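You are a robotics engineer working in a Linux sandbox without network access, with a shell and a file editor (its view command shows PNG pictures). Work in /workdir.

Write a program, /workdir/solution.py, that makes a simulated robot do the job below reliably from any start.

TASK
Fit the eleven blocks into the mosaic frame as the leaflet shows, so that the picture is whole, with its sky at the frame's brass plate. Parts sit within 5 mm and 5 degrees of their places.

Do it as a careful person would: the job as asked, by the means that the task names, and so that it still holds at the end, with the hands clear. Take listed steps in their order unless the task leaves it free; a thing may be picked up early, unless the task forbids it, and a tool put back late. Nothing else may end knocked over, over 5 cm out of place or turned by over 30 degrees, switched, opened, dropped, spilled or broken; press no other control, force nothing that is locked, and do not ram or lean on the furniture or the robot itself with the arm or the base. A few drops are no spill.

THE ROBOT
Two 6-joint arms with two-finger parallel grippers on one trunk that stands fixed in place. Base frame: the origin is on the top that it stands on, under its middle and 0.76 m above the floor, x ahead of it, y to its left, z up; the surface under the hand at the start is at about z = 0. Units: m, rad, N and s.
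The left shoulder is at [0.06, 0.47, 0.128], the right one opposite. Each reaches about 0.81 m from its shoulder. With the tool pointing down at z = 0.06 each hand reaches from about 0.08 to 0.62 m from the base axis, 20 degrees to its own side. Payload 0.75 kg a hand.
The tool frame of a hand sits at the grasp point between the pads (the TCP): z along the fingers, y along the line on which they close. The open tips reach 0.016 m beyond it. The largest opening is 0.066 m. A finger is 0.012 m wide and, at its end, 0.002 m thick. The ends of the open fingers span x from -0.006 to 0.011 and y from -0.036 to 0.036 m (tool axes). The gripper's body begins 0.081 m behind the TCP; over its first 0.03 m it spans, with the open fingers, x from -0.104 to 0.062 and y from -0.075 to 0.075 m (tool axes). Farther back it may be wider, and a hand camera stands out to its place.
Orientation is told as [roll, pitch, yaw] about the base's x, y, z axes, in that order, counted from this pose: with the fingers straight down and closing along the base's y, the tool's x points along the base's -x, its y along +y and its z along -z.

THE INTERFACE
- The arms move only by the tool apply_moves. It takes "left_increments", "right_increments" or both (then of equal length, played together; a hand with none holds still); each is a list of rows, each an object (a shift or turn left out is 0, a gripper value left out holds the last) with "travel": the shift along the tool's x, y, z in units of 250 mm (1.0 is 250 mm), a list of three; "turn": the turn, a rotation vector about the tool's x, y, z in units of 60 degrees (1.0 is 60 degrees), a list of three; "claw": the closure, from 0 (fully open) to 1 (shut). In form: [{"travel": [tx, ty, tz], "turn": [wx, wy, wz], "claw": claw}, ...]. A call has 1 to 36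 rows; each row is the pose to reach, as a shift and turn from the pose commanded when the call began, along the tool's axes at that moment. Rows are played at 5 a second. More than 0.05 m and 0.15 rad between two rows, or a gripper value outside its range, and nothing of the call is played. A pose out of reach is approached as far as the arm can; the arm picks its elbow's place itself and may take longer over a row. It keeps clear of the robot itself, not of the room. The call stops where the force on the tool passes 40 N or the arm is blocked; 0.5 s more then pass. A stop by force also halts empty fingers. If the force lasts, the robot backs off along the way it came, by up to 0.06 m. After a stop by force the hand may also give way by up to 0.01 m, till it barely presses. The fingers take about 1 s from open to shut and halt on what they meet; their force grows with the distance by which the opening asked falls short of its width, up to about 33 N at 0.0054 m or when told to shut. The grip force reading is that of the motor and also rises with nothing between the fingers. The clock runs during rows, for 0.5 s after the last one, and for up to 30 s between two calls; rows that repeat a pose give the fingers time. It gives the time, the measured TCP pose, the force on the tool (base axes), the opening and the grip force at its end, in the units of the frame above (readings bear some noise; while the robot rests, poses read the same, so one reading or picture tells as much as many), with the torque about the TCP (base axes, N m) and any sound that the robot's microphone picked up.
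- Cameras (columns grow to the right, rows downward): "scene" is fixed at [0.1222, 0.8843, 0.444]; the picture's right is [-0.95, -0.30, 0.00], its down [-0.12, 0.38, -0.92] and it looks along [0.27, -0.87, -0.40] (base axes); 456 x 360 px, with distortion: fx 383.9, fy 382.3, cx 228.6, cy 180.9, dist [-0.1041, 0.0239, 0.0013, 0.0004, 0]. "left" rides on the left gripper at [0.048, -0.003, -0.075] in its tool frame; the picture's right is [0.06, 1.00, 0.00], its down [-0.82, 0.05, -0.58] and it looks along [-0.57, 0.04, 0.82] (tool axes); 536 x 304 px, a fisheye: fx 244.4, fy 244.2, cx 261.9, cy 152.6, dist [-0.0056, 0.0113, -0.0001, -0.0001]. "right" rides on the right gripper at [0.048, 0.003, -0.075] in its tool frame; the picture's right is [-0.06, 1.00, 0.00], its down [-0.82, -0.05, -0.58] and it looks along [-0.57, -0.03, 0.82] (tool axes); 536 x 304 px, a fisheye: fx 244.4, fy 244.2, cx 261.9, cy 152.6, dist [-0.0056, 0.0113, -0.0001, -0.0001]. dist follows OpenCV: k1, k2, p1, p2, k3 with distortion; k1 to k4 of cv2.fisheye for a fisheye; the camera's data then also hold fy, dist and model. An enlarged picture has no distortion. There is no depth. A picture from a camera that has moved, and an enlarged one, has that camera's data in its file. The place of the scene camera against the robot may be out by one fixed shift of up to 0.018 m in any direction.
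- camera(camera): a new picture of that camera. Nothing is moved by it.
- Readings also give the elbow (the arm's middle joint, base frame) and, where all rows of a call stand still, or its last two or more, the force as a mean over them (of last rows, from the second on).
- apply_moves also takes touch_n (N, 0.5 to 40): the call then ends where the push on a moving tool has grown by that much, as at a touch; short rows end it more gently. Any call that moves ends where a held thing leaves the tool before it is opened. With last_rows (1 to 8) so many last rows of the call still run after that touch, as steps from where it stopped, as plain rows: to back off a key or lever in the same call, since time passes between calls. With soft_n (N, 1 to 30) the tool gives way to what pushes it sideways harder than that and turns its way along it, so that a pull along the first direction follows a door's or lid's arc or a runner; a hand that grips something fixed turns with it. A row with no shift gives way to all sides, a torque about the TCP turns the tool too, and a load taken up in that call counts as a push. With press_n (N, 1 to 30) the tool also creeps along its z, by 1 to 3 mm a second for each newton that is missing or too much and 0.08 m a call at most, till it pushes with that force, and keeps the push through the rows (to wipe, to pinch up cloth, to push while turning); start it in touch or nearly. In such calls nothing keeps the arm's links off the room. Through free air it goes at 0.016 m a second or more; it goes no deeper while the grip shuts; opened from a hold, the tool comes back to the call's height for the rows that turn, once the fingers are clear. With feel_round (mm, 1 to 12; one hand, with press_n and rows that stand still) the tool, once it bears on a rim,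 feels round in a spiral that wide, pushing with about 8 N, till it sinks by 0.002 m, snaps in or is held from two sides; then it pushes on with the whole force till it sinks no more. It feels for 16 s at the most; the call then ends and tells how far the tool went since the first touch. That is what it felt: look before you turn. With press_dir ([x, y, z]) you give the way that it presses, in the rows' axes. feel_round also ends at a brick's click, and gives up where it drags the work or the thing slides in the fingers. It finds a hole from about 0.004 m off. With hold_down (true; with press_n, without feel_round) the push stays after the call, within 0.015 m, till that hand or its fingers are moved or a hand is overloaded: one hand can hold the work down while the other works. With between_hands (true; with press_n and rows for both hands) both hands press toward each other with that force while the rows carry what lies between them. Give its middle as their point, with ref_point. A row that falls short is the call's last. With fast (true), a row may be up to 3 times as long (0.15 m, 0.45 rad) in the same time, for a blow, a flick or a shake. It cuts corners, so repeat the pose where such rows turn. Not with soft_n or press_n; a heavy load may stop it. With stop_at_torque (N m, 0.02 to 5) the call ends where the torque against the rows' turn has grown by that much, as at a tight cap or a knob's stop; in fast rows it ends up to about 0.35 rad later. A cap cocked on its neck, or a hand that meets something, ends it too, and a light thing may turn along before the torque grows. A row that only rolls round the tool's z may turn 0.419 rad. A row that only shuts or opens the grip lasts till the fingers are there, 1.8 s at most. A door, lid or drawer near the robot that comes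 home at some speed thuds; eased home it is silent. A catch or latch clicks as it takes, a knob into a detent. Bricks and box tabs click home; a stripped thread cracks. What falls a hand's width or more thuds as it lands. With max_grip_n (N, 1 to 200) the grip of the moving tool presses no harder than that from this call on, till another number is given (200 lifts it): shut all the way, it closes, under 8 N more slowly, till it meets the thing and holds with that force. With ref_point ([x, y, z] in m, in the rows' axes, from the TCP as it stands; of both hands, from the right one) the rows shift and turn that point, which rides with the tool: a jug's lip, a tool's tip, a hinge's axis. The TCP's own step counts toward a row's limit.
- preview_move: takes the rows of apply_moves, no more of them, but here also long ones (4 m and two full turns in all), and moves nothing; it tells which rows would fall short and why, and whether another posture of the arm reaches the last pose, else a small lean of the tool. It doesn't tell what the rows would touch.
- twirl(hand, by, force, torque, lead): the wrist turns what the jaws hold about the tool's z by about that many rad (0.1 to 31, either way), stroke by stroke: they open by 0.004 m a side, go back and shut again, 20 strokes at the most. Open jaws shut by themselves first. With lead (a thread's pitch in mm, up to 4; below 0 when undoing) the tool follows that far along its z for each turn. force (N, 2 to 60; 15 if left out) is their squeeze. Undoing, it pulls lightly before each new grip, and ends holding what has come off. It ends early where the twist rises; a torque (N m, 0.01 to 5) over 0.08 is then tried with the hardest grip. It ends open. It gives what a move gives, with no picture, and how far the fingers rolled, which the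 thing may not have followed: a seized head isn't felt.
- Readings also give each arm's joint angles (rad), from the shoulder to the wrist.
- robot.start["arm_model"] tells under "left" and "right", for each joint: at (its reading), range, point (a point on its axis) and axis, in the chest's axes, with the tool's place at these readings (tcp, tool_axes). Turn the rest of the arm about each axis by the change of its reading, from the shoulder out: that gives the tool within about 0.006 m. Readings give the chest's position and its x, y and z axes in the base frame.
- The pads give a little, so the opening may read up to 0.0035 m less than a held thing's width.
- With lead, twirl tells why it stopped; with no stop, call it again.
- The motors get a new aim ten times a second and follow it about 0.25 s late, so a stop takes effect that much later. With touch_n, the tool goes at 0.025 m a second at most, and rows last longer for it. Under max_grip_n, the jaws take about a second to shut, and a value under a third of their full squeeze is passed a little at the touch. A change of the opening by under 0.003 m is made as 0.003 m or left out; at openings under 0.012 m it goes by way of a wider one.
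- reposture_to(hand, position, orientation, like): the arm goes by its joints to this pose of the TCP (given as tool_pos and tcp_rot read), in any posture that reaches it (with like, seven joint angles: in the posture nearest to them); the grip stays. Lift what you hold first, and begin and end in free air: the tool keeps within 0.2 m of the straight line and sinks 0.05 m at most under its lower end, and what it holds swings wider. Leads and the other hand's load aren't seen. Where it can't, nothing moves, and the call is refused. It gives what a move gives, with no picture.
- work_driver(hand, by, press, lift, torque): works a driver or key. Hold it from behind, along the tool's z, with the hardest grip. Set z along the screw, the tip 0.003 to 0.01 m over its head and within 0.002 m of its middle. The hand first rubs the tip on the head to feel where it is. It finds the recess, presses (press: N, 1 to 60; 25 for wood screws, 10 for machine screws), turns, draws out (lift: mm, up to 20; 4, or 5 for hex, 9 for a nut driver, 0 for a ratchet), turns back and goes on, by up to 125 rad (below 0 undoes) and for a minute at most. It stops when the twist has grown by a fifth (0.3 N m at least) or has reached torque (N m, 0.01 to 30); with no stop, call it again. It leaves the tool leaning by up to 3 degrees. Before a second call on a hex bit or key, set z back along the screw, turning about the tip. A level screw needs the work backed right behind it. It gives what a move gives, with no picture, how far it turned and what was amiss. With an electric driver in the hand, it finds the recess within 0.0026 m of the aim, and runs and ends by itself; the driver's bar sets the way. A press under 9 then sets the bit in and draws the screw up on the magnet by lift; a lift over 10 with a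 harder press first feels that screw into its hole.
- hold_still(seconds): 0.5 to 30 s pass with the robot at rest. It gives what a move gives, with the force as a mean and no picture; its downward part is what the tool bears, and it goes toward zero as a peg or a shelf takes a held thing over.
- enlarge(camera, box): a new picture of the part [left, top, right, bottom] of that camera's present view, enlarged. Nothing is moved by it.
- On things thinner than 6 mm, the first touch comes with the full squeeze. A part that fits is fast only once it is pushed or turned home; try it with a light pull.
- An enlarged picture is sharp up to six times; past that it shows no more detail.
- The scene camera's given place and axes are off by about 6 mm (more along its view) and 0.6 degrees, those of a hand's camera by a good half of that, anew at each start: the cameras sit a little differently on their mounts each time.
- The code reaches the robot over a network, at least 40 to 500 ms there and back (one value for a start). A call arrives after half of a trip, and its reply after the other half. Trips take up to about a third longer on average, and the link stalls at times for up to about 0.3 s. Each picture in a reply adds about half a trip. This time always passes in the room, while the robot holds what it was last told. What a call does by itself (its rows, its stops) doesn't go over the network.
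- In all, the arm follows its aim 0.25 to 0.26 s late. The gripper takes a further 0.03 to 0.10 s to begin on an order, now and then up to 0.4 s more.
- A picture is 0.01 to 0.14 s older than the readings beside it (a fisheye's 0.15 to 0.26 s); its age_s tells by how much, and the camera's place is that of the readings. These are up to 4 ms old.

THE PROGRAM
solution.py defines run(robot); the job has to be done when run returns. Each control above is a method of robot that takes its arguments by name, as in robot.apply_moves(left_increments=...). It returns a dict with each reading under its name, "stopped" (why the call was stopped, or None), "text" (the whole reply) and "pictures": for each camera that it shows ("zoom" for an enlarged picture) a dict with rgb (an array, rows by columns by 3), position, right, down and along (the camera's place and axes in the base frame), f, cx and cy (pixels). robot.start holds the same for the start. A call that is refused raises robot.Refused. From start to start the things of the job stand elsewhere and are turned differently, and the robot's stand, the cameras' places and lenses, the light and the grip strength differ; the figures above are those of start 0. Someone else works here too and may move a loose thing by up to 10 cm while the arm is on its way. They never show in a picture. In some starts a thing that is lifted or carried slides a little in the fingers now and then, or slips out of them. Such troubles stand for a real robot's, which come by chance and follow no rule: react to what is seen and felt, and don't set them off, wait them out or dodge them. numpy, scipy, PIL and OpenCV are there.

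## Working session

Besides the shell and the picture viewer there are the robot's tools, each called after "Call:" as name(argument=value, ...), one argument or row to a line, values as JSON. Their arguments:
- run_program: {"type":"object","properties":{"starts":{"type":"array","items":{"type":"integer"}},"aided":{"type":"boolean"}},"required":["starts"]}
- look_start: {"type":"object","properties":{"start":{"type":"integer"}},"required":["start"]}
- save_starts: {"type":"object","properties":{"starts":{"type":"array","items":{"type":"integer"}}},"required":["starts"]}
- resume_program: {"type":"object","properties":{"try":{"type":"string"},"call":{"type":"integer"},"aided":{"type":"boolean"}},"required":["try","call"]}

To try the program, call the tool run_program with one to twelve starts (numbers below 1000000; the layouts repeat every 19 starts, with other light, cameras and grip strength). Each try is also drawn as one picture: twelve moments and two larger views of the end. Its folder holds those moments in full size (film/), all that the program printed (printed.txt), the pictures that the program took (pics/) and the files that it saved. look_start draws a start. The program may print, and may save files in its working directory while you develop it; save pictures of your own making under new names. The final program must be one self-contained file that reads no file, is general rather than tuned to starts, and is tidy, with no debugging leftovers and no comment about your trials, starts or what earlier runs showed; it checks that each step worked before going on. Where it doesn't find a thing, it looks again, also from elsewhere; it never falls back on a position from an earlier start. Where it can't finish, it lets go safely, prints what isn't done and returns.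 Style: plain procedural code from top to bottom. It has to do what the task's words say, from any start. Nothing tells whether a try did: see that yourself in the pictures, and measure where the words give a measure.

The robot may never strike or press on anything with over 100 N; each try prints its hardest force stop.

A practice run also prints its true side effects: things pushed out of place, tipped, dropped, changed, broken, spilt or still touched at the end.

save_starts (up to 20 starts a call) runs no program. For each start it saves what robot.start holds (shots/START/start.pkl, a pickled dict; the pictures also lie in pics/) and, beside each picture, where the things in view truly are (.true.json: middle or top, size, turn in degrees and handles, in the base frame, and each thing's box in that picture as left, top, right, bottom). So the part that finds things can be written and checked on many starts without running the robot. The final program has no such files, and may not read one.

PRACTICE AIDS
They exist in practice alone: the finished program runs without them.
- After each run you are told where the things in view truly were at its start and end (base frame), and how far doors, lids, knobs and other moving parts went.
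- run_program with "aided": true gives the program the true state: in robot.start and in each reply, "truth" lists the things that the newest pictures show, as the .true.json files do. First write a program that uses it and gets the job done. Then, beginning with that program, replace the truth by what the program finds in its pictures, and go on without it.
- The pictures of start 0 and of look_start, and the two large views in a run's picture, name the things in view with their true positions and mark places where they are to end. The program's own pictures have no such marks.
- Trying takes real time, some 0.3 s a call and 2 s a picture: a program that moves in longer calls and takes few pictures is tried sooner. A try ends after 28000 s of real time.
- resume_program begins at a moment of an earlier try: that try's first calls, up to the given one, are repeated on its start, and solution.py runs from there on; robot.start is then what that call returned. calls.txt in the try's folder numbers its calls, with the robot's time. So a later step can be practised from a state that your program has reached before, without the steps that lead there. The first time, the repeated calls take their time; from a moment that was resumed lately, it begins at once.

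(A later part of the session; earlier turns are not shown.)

View /workdir/runs/055_start1015/film.png

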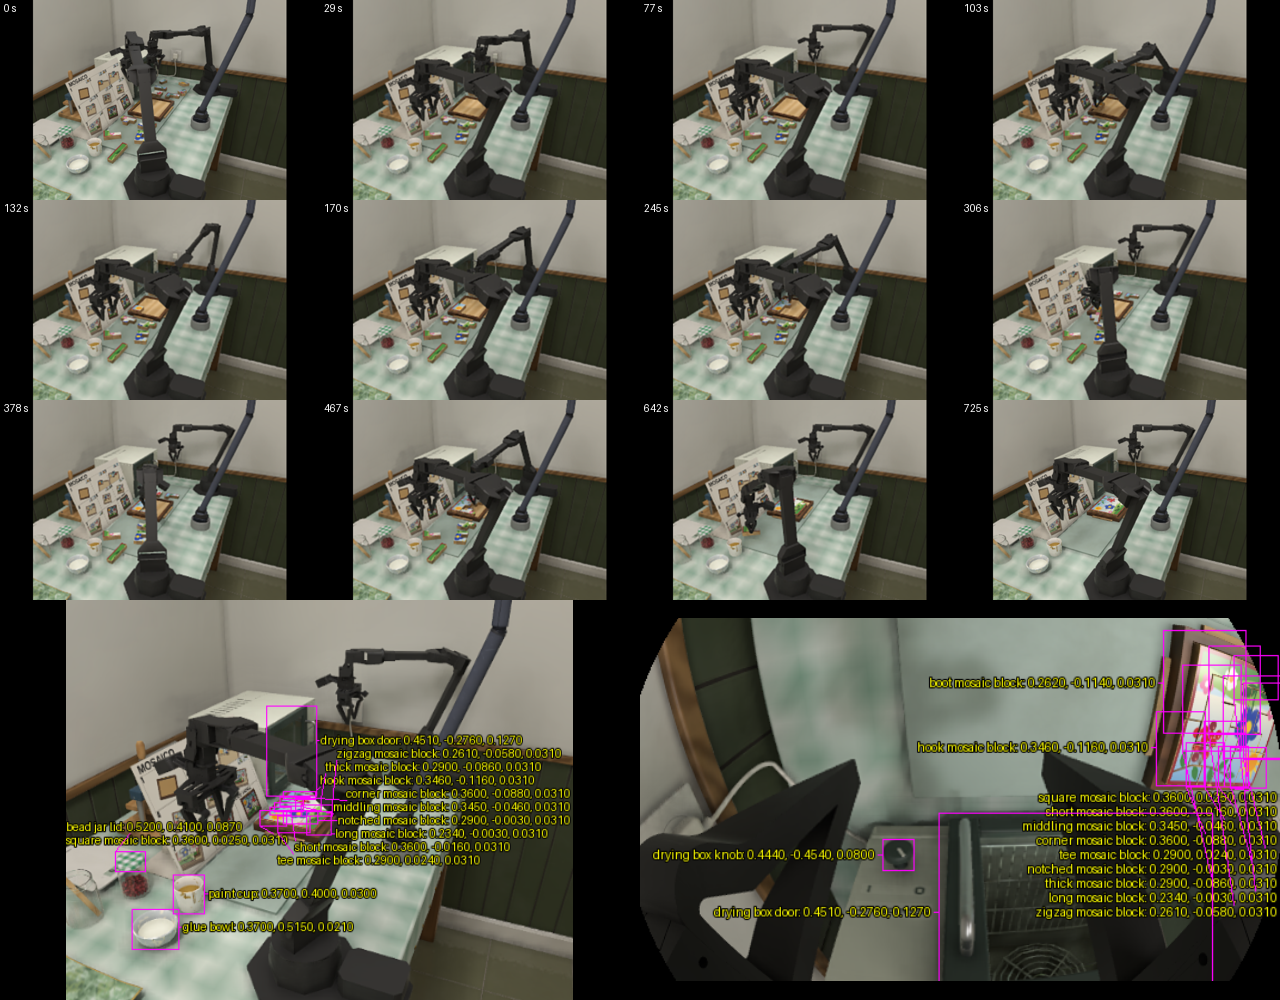

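```bash
cd /workdir && ls src dev && sed -n 1780,2166p solution.py
```

```text
dev:
an2.pkl
an2.py
an3.py
an4.py
ba.pkl
ba.py
base0.py
boot1.pkl
boot1.py
boot2.py
collect1.py
collect2.py
collect3.py
collect4.py
collect5.py
e1.py
e2.py
e50.py
e51.py
e52.py
e53.py
e54.py
e55.py
e56.py
e57.py
e58.py
e59.py
e60.py
e61.py
e62.py
e63.py
e64.py
ed.py
f1.py
f2.py
f3.py
f4.py
f5.py
f6.py
f7.py
fing.pkl
fing.py
fing2.py
fr.py
h_body.py
h_data.py
h_drop.py
h_free.py
h_fric.py
h_keep.py
h_nose.py
h_right.py
kin1.pkl
kin1.py
lag.npy
lay.py
ld.py
lib.py
lint.py
mkstate.py
p1.py
plot.py
q1.py
q2.py
r1.pkl
r1.py
r2.pkl
r2.py
r3.py
r4.py
state.py
sv.py
t1.py
t10.py
t11.py
t12.py
t13.py
t14.py
t15.py
t16.py
t17.py
t18.py
t2.py
t20.py
t21.py
t22.py
t23.py
t24.py
t25.py
t26.py
t27.py
t28.py
t29.py
t2_1.pkl
t2_8.pkl
t3.py
t30.py
t31.py
t32.py
t33.py
t34.py
t35.py
t36.py
t37.py
t38.py
t39.py
t4.py
t40.py
t41.py
t42.py
t43.py
t44.py
t45.py
t46.py
t47.py
t48.py
t5.py
t50.py
t51.py
t52.py
t53.py
t54.py
t55.py
t56.py
t57.py
t58.py
t59.py
t6.py
t60.py
t61.py
t62.py
t63.py
t64.py
t65.py
t66.py
t67.py
t7.awk
t7.py
t70.py
t71.py
t72.py
t73.py
t74.py
t8.py
t9.py
watch.py
x1.py
x2.py

src:
0_debug.py
a_geometry.py
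b_models.py
c_vision.py
d_arm.py
e_look.py
f_plan.py
g_task.py
            straight(job, arm, tool @ pose([0, 0, -back]))
    leeway = np.clip(distance(carry(tool, finger_points(grip.opening)), scene.low) / 3, 0.0008, 0.0015)
    settle(job, arm, tool @ pose([0, 0, -DEPTH - 0.004]), TIP, leeway, 3)
    inch(job, arm, tool @ pose([0, 0, -0.004]), TIP, leeway)
    settle(job, arm, tool, TIP, leeway)
    if miss(job, arm, tool, TIP)[1] > 0.0047 - grip.least:
        raise Setback("the fingers did not get down beside the %s block" % NAMES[key])
    hold = inv(squared(inv(job.blocks[key]) @ tool_of(job, arm)))
    hold[1, 3] -= carry(hold @ grip.closed, TIP)[1]
    if grip.draw:
        set_fingers(job, arm, 0, 6)
        tool = shifted(tool, [-grip.draw, 0, 0.004])
        straight(job, arm, tool, 0.005)
        job.blocks[key] = tool @ hold
    set_fingers(job, arm, 0)
    if abs(arm.width - grip.width + 0.0015) > 0.004:
        set_fingers(job, arm, grip.opening)
        raise Setback("the fingers missed the %s block" % NAMES[key])
    arm.held, arm.hold = key, hold
    del job.blocks[key]
    straight(job, arm, shifted(tool, [0, 0, 0.025]))
    sight_load(job, arm)
    job.tried.pop()


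def withdraw(job, arm, key, reach):
    """Lift the hand off the block and see where the block has come to lie."""
    above = shifted(tool_of(job, arm), [0, 0, 0.025])
    inch(job, arm, shifted(above, [0, 0, -0.013]), TIP, 0.001)
    straight(job, arm, above, rest=0)
    back = above @ pose([0, 0, -0.02])
    clear = strain(job, arm, scenery(job, job.blocks), [back], finger_points(WIDEST), 0.002) < np.inf
    straight(job, arm, back if clear else above, opening=WIDEST, rest=5 if arm.width < EMPTY else 3)
    sight_block(job, arm, key, reach)


def let_go(job, arm):
    """Stop pushing, open the fingers a little and withdraw; over a neighbour's edge they open less, not to shove it."""
    key, tool = arm.held, tool_of(job, arm)
    job.blocks[key], arm.held = resting(job, key, tool @ arm.hold), None
    job.unseen.add(key)
    deep = carry(tool, TIP)[2] < job.blocks[key][2, 3] - 0.003
    arm.way = np.zeros(6)
    play(job, arm, [arm.joints - lag(arm, arm.joints, arm.way)] * 3, min(arm.width + PLAY + 0.002 * deep, WIDEST))
    withdraw(job, arm, key, 0.006)


def drag(job, key, move):
    """Press the closed fingertips lightly on the block's top and draw it along."""
    arm, before = move.arm, carry(job.blocks[key], move.spot)
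    make_way(job, arm)
    go(job, arm, move.tool @ pose([0, 0, -0.05]), WIDEST)
    moved = sight_block(job, arm, key, 0.012)
    tool = shifted(move.tool, carry(job.blocks[key], move.spot) - before)
    postures = trace(job, arm, tool, move.shift)
    if moved > 0.014 or not postures:
        raise Setback("the %s block lies differently than was thought" % NAMES[key])
    set_fingers(job, arm, 0)
    straight(job, arm, shifted(tool, [0, 0, 0.008]))
    settle(job, arm, shifted(tool, [0, 0, 0.005]), TIP, 0.0015, 2)
    follow(job, arm, np.linspace(arm.joints, postures[0], 4)[1:])
    follow(job, arm, postures[1:])
    if np.linalg.norm(move.shift) > 0.02:
        job.blocks[key] = shifted(job.blocks[key], move.shift)
    withdraw(job, arm, key, 0.012)


def foot_of(arm):
    return carry(arm.hold, [0, 0, -THICK])


def let_fall(job, arm):
    """Open the fingers and draw them away behind the block, which is then to be looked for."""
    key, tool = arm.held, tool_of(job, arm)
    place = tool @ arm.hold
    job.lost[key], arm.held = place[:3, 3], None
    set_fingers(job, arm, min(arm.width + 0.012, WIDEST))
    straight(job, arm, shifted(tool, [*-0.03 * place[:2, 2], 0.008]))
    straight(job, arm, shifted(tool_of(job, arm), [0, 0, 0.025]))


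def set_down(job, arm, tool):
    """Put the held block down where it is when the tool has this pose."""
    place = tool @ arm.hold
    go(job, arm, shifted(tool, [0, 0, HOVER]))
    sight_load(job, arm)
    straight(job, arm, shifted(place, [0, 0, 0.007]) @ inv(arm.hold))
    sink(job, arm, place @ inv(arm.hold), foot_of(arm), 0.004, 0)
    if is_upright(inv(arm.hold)):
        let_go(job, arm)
    else:
        let_fall(job, arm)


def put_aside(job, arm):
    """Set the held block down on the nearest free place from which it can be taken again, else where it is."""
    key, tool, scene = arm.held, tool_of(job, arm), scenery(job, job.blocks)
    grip, load = new_grip(TIP, np.eye(3), arm.width, 0), load_of(key, arm.hold, arm.width)
    for most, stage in product((0.5, 3), stages(key, scene, [tool @ arm.hold])):
        goal = release(key, stage, inv(arm.hold))
        if (pick_cost(job, arm, scene, goal, grip) < most and can_grip(job, key, stage, job.blocks, 0.5)
                and route(job, arm, scene, tool, shifted(goal, [0, 0, HOVER]), load)):
            break
    else:
        goal = resting(job, key, tool @ arm.hold) @ inv(arm.hold)
    set_down(job, arm, goal)


# ---------------------------------------------------------------- fitting a block

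def near_home(job, key, east, north, up, yaw=0):
    """The block's pose in the room when it is this far from its place."""
    return job.mosaic @ home(key) @ pose([east, north, up], [0, 0, yaw])


def offset(job, key):
    """How far the block lies from its place: east, north, up and turns about these."""
    return gap(home(key), inv(job.mosaic) @ job.blocks[key])


def inward_of(key):
    """The way, east and north, that leads the block away from the rims that it lies against."""
    rows, columns = np.nonzero(TILING == key)
    return np.array([int(0 in columns) - int(6 in columns), int(5 in rows) - int(0 in rows)])


def entry(job, key):
    """East, north and yaw at which the block best passes its neighbours, its room there and the tightest way."""
    solids = np.vstack([boxes(GROUND)] + [block_boxes(other, job.blocks[other]) for other in job.seated])
    points = at_height(np.vstack([outline(key), walk(outline(key), 0.003)[0]]), -THICK / 2)
    liked = np.r_[3.5 * inward_of(key), 0]

    def room(shift):
        return distances(carry(near_home(job, key, *shift[:2] * MM, 0, shift[2] / 50), points), solids) / MM

    best = minimize(lambda shift: np.exp(-room(shift) / 0.7).sum() + 0.03 * ((shift - liked) ** 2 * [1, 1, 4]).sum(),
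                    np.zeros(3), method="Powell").x
    tightest = min(np.eye(3)[:2], key=lambda way: max(room(best + 1.5 * way).min(), room(best - 1.5 * way).min()))
    return best * [MM, MM, 1 / 50], room(best).min() * MM, tightest


def sight_both(job, arm):
    """Look at the held block and the frame; gives the height of the block's highest corner over the floor."""
    view = sight_load(job, arm)
    if view is None:
        raise Setback("the %s block is not seen in the hand" % NAMES[arm.held])
    job.frame_seen = sight_frame(job, arm, view)
    return carry(tool_of(job, arm) @ arm.hold, at_height(outline(arm.held), -THICK))[:, 2].max() - FLOOR_Z


def pass_neighbours(job, arm, attempt):
    """Lower the held block's foot between the blocks that lie in the frame; gives east, north and yaw."""
    key = arm.held
    for height in (0.005, None):
        sight_both(job, arm)
        if height and not job.frame_seen and attempt == 0:
            trace_frame(job)
            raise Setback("the frame is not where it was")
        shift, room, tightest = entry(job, key)
        leeway = np.clip(room / 2, 0.0007, 0.002)
        shift[:2] += 0.0007 * (attempt > 1) * np.array([np.cos(2.4 * attempt), np.sin(2.4 * attempt)])
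        tool = near_home(job, key, *shift[:2], THICK, shift[2]) @ inv(arm.hold)
        if height:
            settle(job, arm, raised(arm, tool, height), foot_of(arm), max(leeway, 0.001))
    if not sink(job, arm, tool, foot_of(arm), leeway, 0.005):
        rub = [shifted(raised(arm, tool, -0.005), job.mosaic[:3, :3] @ tightest * size * MM)
               for size in (0, 2.5, -2.5, 3.5, -3.5, 0)]
        follow(job, arm, line(job, arm, rub, 0.002) or [arm.joints])
    if sight_both(job, arm) > THICK - 0.0015 and room < 0.01:
        raise Setback("the %s block caught on a neighbour" % NAMES[key])
    return shift


def pass_rim(job, arm, attempt, east, north, yaw):
    """Push the held block clear of the rim, which is lower, and take it down as far as the fingers can go."""
    key, inward = arm.held, inward_of(arm.held)
    clear = np.maximum((2.5 + min(attempt, 3) / 2) * MM, inward * [east, north])
    east, north = np.where(inward, clear * inward, [east, north])
    tool = near_home(job, key, east, north, RIM_Z - FLOOR_Z, 0 if inward.any() else yaw) @ inv(arm.hold)
    fingers, scene = carry(inv(arm.hold), finger_points(arm.width + PLAY + 0.003)), scenery(job, job.blocks)
    rise = next((z for z in np.arange(0.002, 0.012, 0.0005)
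                 if distance(carry(near_home(job, key, 0, 0, z), fingers), scene.low) > 0), 0.012)
    sink(job, arm, tool, foot_of(arm), 0.0015, RIM_Z - FLOOR_Z - rise)
    if sight_both(job, arm) > max(rise + 0.004, 0.008):
        raise Setback("the %s block caught on the rim" % NAMES[key])
    return rise


def insert(job, arm):
    key = arm.held
    attempt, job.attempts[key] = job.attempts[key], job.attempts[key] + 1
    go(job, arm, near_home(job, key, 0, 0, HOVER) @ inv(arm.hold))
    rise = pass_rim(job, arm, attempt, *pass_neighbours(job, arm, attempt))
    settle(job, arm, near_home(job, key, *np.array(SNUG[key]) * MM, rise) @ inv(arm.hold), foot_of(arm), 0.0015, 3)
    let_go(job, arm)


def make_room(job, key):
    """If the two blocks that this one goes between lie close, draw one of them aside; tells whether it did."""
    if key not in BETWEEN or key != waiting(job)[0] or job.shoves[key] > job.attempts[key] // 2 + 1:
        return False
    spots = [CELLS[other][np.argmin(np.linalg.norm(CELLS[other] + gap(home(key), home(other))[:2], axis=1))]
             for other in BETWEEN[key]]
    west, east = (offset(job, other)[0] - offset(job, other)[5] * spot[1] for other, spot in zip(BETWEEN[key], spots))
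    if east - west > 0.0015:
        return False
    job.shoves[key] += 1
    which = int(east + west < 0)
    shift = job.mosaic[:3, 0] * ((0.008 - east) if which else (-0.008 - west))
    move = stroke(job, BETWEEN[key][which], [spots[which]], shift)
    if move:
        drag(job, BETWEEN[key][which], move)
    return bool(move)


def is_seated(job, key):
    """Whether the block was seen in its place; one that rests on the rim or a neighbour is 10 mm higher or more."""
    off, top = offset(job, key), carry(job.blocks[key], at_height(outline(key), 0))[:, 2].max() - SEAT_Z
    return (key not in job.unseen and is_nearly_seated(job, key) and np.hypot(*off[:2]) < 0.007 and abs(off[5]) < 0.08
            and top < (0.0045 if tilt_of(job.blocks[key]) > CANTED else 0.0065))


def is_nearly_seated(job, key):
    off = offset(job, key)
    return np.hypot(*off[:2]) < 0.014 and abs(off[5]) < 0.2 and off[2] < 0.013 and tilt_of(job.blocks[key]) < ASKEW


def confirm(job, key):
    """Note the block as seated if it is seen to be so; one that seems nearly so gets a look of its own first."""
    if key in job.blocks and is_nearly_seated(job, key) and not is_seated(job, key):
        inspect(job, [key])
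    if key in job.blocks and is_seated(job, key):
        job.seated.append(key)


def press_home(job, key):
    """A stroke that presses on the block where it stands highest and draws it to its place, or None."""
    spots = sorted(SPOTS[key], key=lambda spot: -round(carry(job.blocks[key], [*spot, 0])[2] / 0.004))
    shift = np.r_[0.004 * inward_of(key) - offset(job, key)[:2], -max(offset(job, key)[2], 0) / 2]
    return stroke(job, key, spots[:3], job.mosaic[:3, :3] @ shift)


# ---------------------------------------------------------------- the job

def take_on(job, key, arm, grip, stage):
    """Carry out a plan: take the block and put it down on its way, or fit it."""
    pick(job, arm, key, grip)
    if stage is not None:
        set_down(job, arm, release(key, stage, inv(arm.hold)))
    elif can_seat(job, arm):
        insert(job, arm)


def carry_on(job, arm, key):
    """Go on with the block that a hand still holds: try again to fit it, or put it down to take it anew."""
    if sight_load(job, arm) and arm.held == key and job.attempts[key] % 4 < 3 and can_seat(job, arm):
        insert(job, arm)
    else:
        job.attempts[arm.held] += 1
        put_aside(job, arm)


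def move_on(job, key):
    """Fit a loose block, or do what has to come first: make room for it, draw it along or put it somewhere handier."""
    nearly = is_nearly_seated(job, key)
    if not nearly and make_room(job, key):
        return
    job.presses[key] += nearly
    steps = None if nearly and job.presses[key] % 3 else plan(job, key, grips(key, job.blocks[key]))
    if not steps and not nearly:
        look_closer(job, key)
        steps = plan(job, key, grips(key, job.blocks[key])) or plan(job, key, skew_grips(job, key))
    if steps:
        take_on(job, key, *steps)
        return
    move = press_home(job, key) if nearly else way_out(job, key)
    if move is None:
        forget(job, key)
        raise Setback("the %s block can be neither gripped nor drawn" % NAMES[key])
    drag(job, key, move)


def free(job, key):
    """Bring the block out if it lies tight against the furniture, where the least nudge would shut it in."""
    for arm in job.arms:
        if arm.held:
            put_aside(job, arm)
    if not search(job, [key], job.lost.get(key)) or can_grip(job, key, job.blocks[key], {}, 0.5):
        return True
    move_on(job, key)
    return False


def advance(job, key):
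    """Take the block that is due one step on; tells whether it is due no longer."""
    for arm in job.arms:
        if arm.held:
            carry_on(job, arm, key)
            return False
    if not search(job, [key], job.lost.get(key)):
        raise Setback("the %s block was not found" % NAMES[key])
    confirm(job, key)
    if key in job.blocks and waiting(job)[:1] == [key]:
        move_on(job, key)
    return waiting(job)[:1] != [key]


def check_whole(job):
    """Look over the finished picture, one half with each hand; only blocks that lie flat in place stay seated."""
    keys = sorted(job.seated, key=lambda key: job.blocks[key][1, 3])
    for half in (keys[:6], keys[6:]):
        half = [key for key in half if key in job.blocks]
        inspect(job, half)
        for key in sorted(half, key=lambda key: key not in job.blocks or not is_seated(job, key)):
            confirm(job, key)
    return not waiting(job)


def stand_by(job):
    """Bring both hands to their own sides, where their moves begin."""
    for arm in job.arms:
        reposture(job, arm, parked(arm))
    return True


def clear_hand(job, arm):
    if arm.held:
        put_aside(job, arm)
    park(job, arm)
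    return True


def recover(job):
    """After a setback, get the hands clear and note a block that has left them."""
    for arm in job.arms:
        tool = tool_of(job, arm)
        back_off(job, arm)
        if arm.held and arm.width < EMPTY:
            job.lost[arm.held], arm.held = (tool @ arm.hold)[:3, 3], None


def persist(job, tries, step, *subject):
    """Repeat a step till it tells that it is done, recovering from whatever goes wrong; tells whether it got done."""
    for _ in range(tries):
        try:
            if job.shaken:
                recover(job)
            job.shaken = False
            if step(job, *subject):
                return True
        except Exception as trouble:  # a setback, a refused call or a fit that broke down
            print("Setback: %s." % trouble)
            job.shaken, job.trouble = True, str(trouble)
    return False


def assemble(job):
    """Do the job; tells whether the picture was seen to be whole."""
    if not (persist(job, 2, stand_by) and persist(job, 4, calibrate)):
        return False
    persist(job, 2, search, list(NAMES))
    for key in list(job.blocks):
        persist(job, 5, free, key)
    for _ in range(4 * len(NAMES)):
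        if not waiting(job):
            if persist(job, 1, check_whole):
                return True
        elif not persist(job, 30, advance, waiting(job)[0]):
            return False
    return False


def run(robot):
    job = SimpleNamespace(
        robot=robot, arms=[new_arm(robot.start, "left", 1), new_arm(robot.start, "right", -1)],
        room=ROUGH_ROOM, mosaic=np.eye(4), doubt=None, frame_seen=False,
        blocks={}, seated=[], unseen=set(), lost={}, tried=[],
        attempts=Counter(), shoves=Counter(), presses=Counter(), shaken=False, trouble="none")
    whole = assemble(job)
    for arm in job.arms:
        if not persist(job, 3, clear_hand, arm):
            print("Not done: the %s hand is not clear." % arm.name)
    if whole:
        print("The picture is whole.")
    else:
        print("Not done: the picture was not seen whole. Blocks not in place: %s. Last trouble: %s."
              % (", ".join(NAMES[key] for key in waiting(job)) or "none", job.trouble))
```

```bash
cd /workdir && cat build.sh && cat src/0_debug.py && cat dev/t71.py && cat dev/t61.py && ls runs/053_start507 && head -60 runs/053_start507/printed.txt
```

```text
#!/bin/bash
# build.sh [final]: joins src/ into solution.py
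cd /workdir
python - "$1" <<'PY'
import glob,sys,re
final=sys.argv[1]=='final'
parts=[open(f).read().rstrip('\n') for f in sorted(glob.glob('src/[a-z]_*.py'))]
text='\n\n\n'.join(parts)+'\n'
if final:
    text=''.join(l for l in text.splitlines(True) if not l.rstrip().endswith('#D'))
else:
    text+='\n\n'+open('src/0_debug.py').read()
open('solution.py','w').write(text)
compile(text,'solution.py','exec');print(len(text.splitlines()),'lines')
PY
import pickle, time  #D
def mm(v): return "[" + " ".join("%.1f" % (1000 * a) for a in np.ravel(v)) + "]"  #D
def say(job, *words):  #D
    if not hasattr(job, "log"): return print(*words)  #D
    with open("say.txt", "a") as out: print("%d %.0fs" % (job.calls, job.reply["t"]), *words, file=out)  #D
    if (words[0] == "END" or words[0] == "SETBACK" and not isinstance(words[1], Setback)) and tuple(map(str, words)) != getattr(job, "said", None): job.said = tuple(map(str, words)); print(job.calls, *words)  #D
def debug(job):  #D
    job.log, job.calls, job.reply, robot = [], 0, job.robot.start, job.robot  #D
    last = [robot.start]  #D
    class Spy:  #D
        start, Refused = robot.start, getattr(robot, "Refused", Exception)  #D
        def __getattr__(self, name):  #D
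            def call(**args):  #D
                last[0] = getattr(robot, name)(**args); return last[0]  #D
            return call  #D
    job.robot = Spy()  #D
    job.truth = lambda: {t["name"]: t for t in last[0].get("truth", [])}  #D
    def off(key, place):  #D
        t, f = job.truth().get(NAMES[key] + " mosaic block"), {t["name"]: t for t in robot.start.get("truth", [])}.get("mosaic frame")  #D
        if not t or not f or place is None: return "-"  #D
        return mm(carry(place, [0, 0, -0.01]) - t["centre"] + [*f["centre"][:2], 0]) + " yaw %.1f tilt %.1f/%s" % (np.degrees(wrapped(yaw_of(place) - np.radians(t["yaw"]))), np.degrees(tilt_of(place)), t["tilt"])  #D
    job.off = off  #D
def worst(job):  #D
    o = np.array([offset(job, k) for k in job.seated] or [np.zeros(6)])  #D
    return "worst %.1f mm %.1f deg" % (1000 * np.hypot(o[:, 0], o[:, 1]).max(), np.degrees(np.abs(o[:, 5]).max()))  #D
import glob,re,sys,collections
tot=collections.Counter();rub=collections.Counter();rubok=collections.Counter();ins=collections.Counter()
for r in sys.argv[1:]:
  row=[]
  for d in sorted(glob.glob('/workdir/runs/%s_*'%r)):
    try:L=open(d+'/say.txt').read().split('\n')
    except: continue
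    c=collections.Counter();key=None;rubbed=False
    for i,l in enumerate(L):
        m=re.search(r' load (\w) ',l)
        if m:key=m.group(1)
        if l.endswith('  rub'): rub[key]+=1;rubbed=True
        if 'caught on a neighbour' in l: c[key]+=1;tot[key]+=1;rubbed=False
        if '  rise' in l:
            ins[key]+=1
            if rubbed: rubok[key]+=1
            rubbed=False
    row.append(''.join('%s%d'%kv for kv in c.items()) or '-')
  print(r,*row)
for k in ins: print(k,'inserted',ins[k],'rubs',rub[k],'rub ok',rubok[k],'caught',tot[k])
from lib import *
for d in sorted(glob.glob('../runs/%s_*'%sys.argv[1])):
    d=os.path.basename(d);F0=None;last=None;out=[];seat=0
    for e in load(d):
        if e['tag']=='view' and 'mosaic frame' in e['truth']:
            F=np.array(e['truth']['mosaic frame']['centre'][:2])*1000
            if last is not None and np.abs(F-last).max()>.5: out.append('%d:%s%s(%.0f,%.0f)'%(e['call'],[k for k in NAMES if k not in e['seated']][:1][0] if len(e['seated'])<11 else '-','*' if e['held'] else '',*(F-last)))
            last=F
    print(d,*out)
calls.txt
film
film.png
log.pkl
pics
printed.txt
say.txt
solution.py
The picture is whole.
510 END kBcPZmhLNTS worst 2.0 mm 0.7 deg
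```

```bash
cd /workdir/dev && python3 t61.py 053; grep -n "SNUG\|^PLAY\|^ORDER\|^BETWEEN\|^TILING" -A0 ../solution.py; sed -n '/^TILING/,/^BETWEEN/p' ../solution.py | head -60; cat lib.py
```

```text
053_start452 94:S(1,0) 129:h(0,1) 164:m(4,5) 293:P(0,-1) 472:B(0,1)
053_start464 97:h(1,1) 128:m(2,3) 193:T(-1,0) 290:P(1,0)
053_start467 118:h(1,1) 149:m(1,2)
053_start479 93:S(1,1) 345:P(0,-1) 514:B(0,1)
053_start490 95:S(1,1) 165:m(1,1) 298:P(0,-1) 350:N(0,1)
053_start491 97:S(0,1) 129:h(1,0) 313:k(0,-1) 513:B(-1,0)
053_start495 130:S(1,1) 344:N(0,-1) 376:N(0,1)
053_start497 133:S(0,1) 169:h(2,1) 259:c(1,3)
053_start501 134:S(1,1) 315:k(0,-1) 400:N(0,2) 421:Z(0,-1) 645:B(0,1)
053_start507 105:S(1,1) 221:c(0,1) 367:N(0,1)
053_start508 121:S(1,0) 156:h(0,1) 370:P(0,-1) 425:N(-1,2)
053_start509 118:S(2,2) 177:m(0,1) 546:B(0,1)
19:TILING = np.array([list(row) for row in (
--
1446:PLAY = 6 * MM  # how far the fingers open to let go
--
1763:SNUG = {"S": (-3, 3), "h": (-4, 3), "m": (-5.5, 3.5), "c": (-7, -2), "T": (-4, -2), "k": (4, 4),
--
1766:BETWEEN = {"P": "mk", "N": "Tm", "Z": "NP"}
--
1973:    settle(job, arm, near_home(job, key, *np.array(SNUG[key]) * MM, rise) @ inv(arm.hold), foot_of(arm), 0.0015, 3)
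TILING = np.array([list(row) for row in (
    "SShmckk",
    "SShmcck",
    "TNNmPPk",
    "TTNZPPB",
    "TNNZZPB",
    "LLLLZBB")])
# In the order of the leaflet's steps.
NAMES = {"S": "square", "h": "short", "m": "middling", "c": "corner", "T": "tee", "k": "hook",
         "P": "thick", "N": "notched", "Z": "zigzag", "L": "long", "B": "boot"}
MM = 0.001
CELL = 28 * MM
INSET = 0.5 * MM
THICK = 20 * MM
BOARD_Z = 9 * MM
FLOOR_Z = 21 * MM
RIM_Z = 30.6 * MM
SEAT_Z = FLOOR_Z + THICK


def rot(vector):
    return cv2.Rodrigues(np.asarray(vector, float))[0]


def rotvec(matrix):
    return Rotation.from_matrix(matrix[:3, :3]).as_rotvec()


def pose(place=(0, 0, 0), turn=(0, 0, 0)):
    """A pose from a place and a rotation vector or matrix."""
    result = np.eye(4)
    result[:3, :3] = turn if np.ndim(turn) == 2 else rot(turn)
    result[:3, 3] = place
    return result


def inv(frame):
    return pose(-frame[:3, :3].T @ frame[:3, 3], frame[:3, :3].T)


def carry(frame, points):
    return np.asarray(points) @ frame[:3, :3].T + frame[:3, 3]


def shifted(frame, shift):
    return pose(shift) @ frame


def nudged(frame, step):
    """The pose after a shift and a turn about its own origin, both along the outer axes."""
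    return pose(frame[:3, 3] + step[:3], rot(step[3:]) @ frame[:3, :3])


def gap(start, end):
    """The step that nudges one pose onto another."""
    return np.r_[end[:3, 3] - start[:3, 3], rotvec(end[:3, :3] @ start[:3, :3].T)]


def yaw_of(frame):
    return np.arctan2(frame[1, 0] - frame[0, 1], frame[0, 0] + frame[1, 1])
import pickle,time,sys,os,glob
for _f in sorted(glob.glob('/workdir/src/[a-z]_*.py'))+['/workdir/src/0_debug.py']: exec(compile(open(_f).read(),_f,'exec'))
from ld import load,sheet
campose=read_camera;readpose=read_tool
def draw(im,view,key,place,col,camera=None):
    camera=view.camera if camera is None else camera
    if key in NAMES: cv2.polylines(im,[np.int32(np.clip(project(view,carry(inv(camera)@place,at_height(outline(key),0))),-9999,9999)*16)],True,col,1,cv2.LINE_AA,4)
    else:
        for x,y in ((98.5,84.5),(112.5,98.5)):
            for a in project(view,carry(inv(camera)@place,at_height(walk(rectangle(-x,x,-y,y)*MM,.004)[0],RIM_Z))):cv2.circle(im,tuple(np.int32(np.clip(a,-9,999))),1,col,-1)
def start_of(d): return pickle.load(open('/workdir/shots/%d/start.pkl'%(int(d.split('start')[1])%19),'rb'))
def view_of(e,lens=None):
    v=new_view(e['picture'],e['camera']);hide_fingers(v,e['mount'],e['width'])
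    vv,u=(np.indices(v.hidden.shape)-v.centre[::-1,None,None])/v.f;s=np.hypot(u,vv)+1e-9
    v.hidden[np.abs(152.6+244.4*np.arctan(s)*vv/s-152)>152]=1
    return v
MOS=pose(turn=[0,0,-np.pi/2])
def shown(e):
    v=view_of(e);im=e['picture']['rgb'].copy();im[v.hidden>0]//=2
    for k,p in e['found'].items():
        if p is not None:draw(im,v,k,p,(255,0,255),e['frame_fit'].camera if 'frame_fit' in e and not e['held'] and e.get('frame_ok') else None)
    if 'frame_fit' in e:
        r=e['frame_fit']
        for k,p in r.places.items():draw(im,v,k,p,(0,255,0),r.camera)
    cv2.putText(im,'%d %s %s'%(e['call'],e['hand'],e['held'] or ''),(5,22),0,.7,(255,255,0),2);return im
def job_at(d,call=None):
    L=load(d);st=start_of(d);V=[e for e in L if e['tag']=='view' and (call is None or e['call']<=call)];e=V[-1]
    job=SimpleNamespace(arms=[new_arm(st,'left',1),new_arm(st,'right',-1)],room=e['room'],mosaic=MOS,blocks=dict(e['blocks'],**e['found']),seated=list(e['seated']),tried=[],unseen=set(),lost={},attempts=Counter(),shoves=Counter(),presses=Counter())
    for a in job.arms:
        m=[v for v in V if v['hand']==a.name][-1];a.offsets=m['offsets'];a.mount=m['mount'];a.joints=a.command=m['joints'] if m is e else parked(a)
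        if m is e: a.held,a.hold,a.width=e['held'],e['hold'],e['width']
    return job
```

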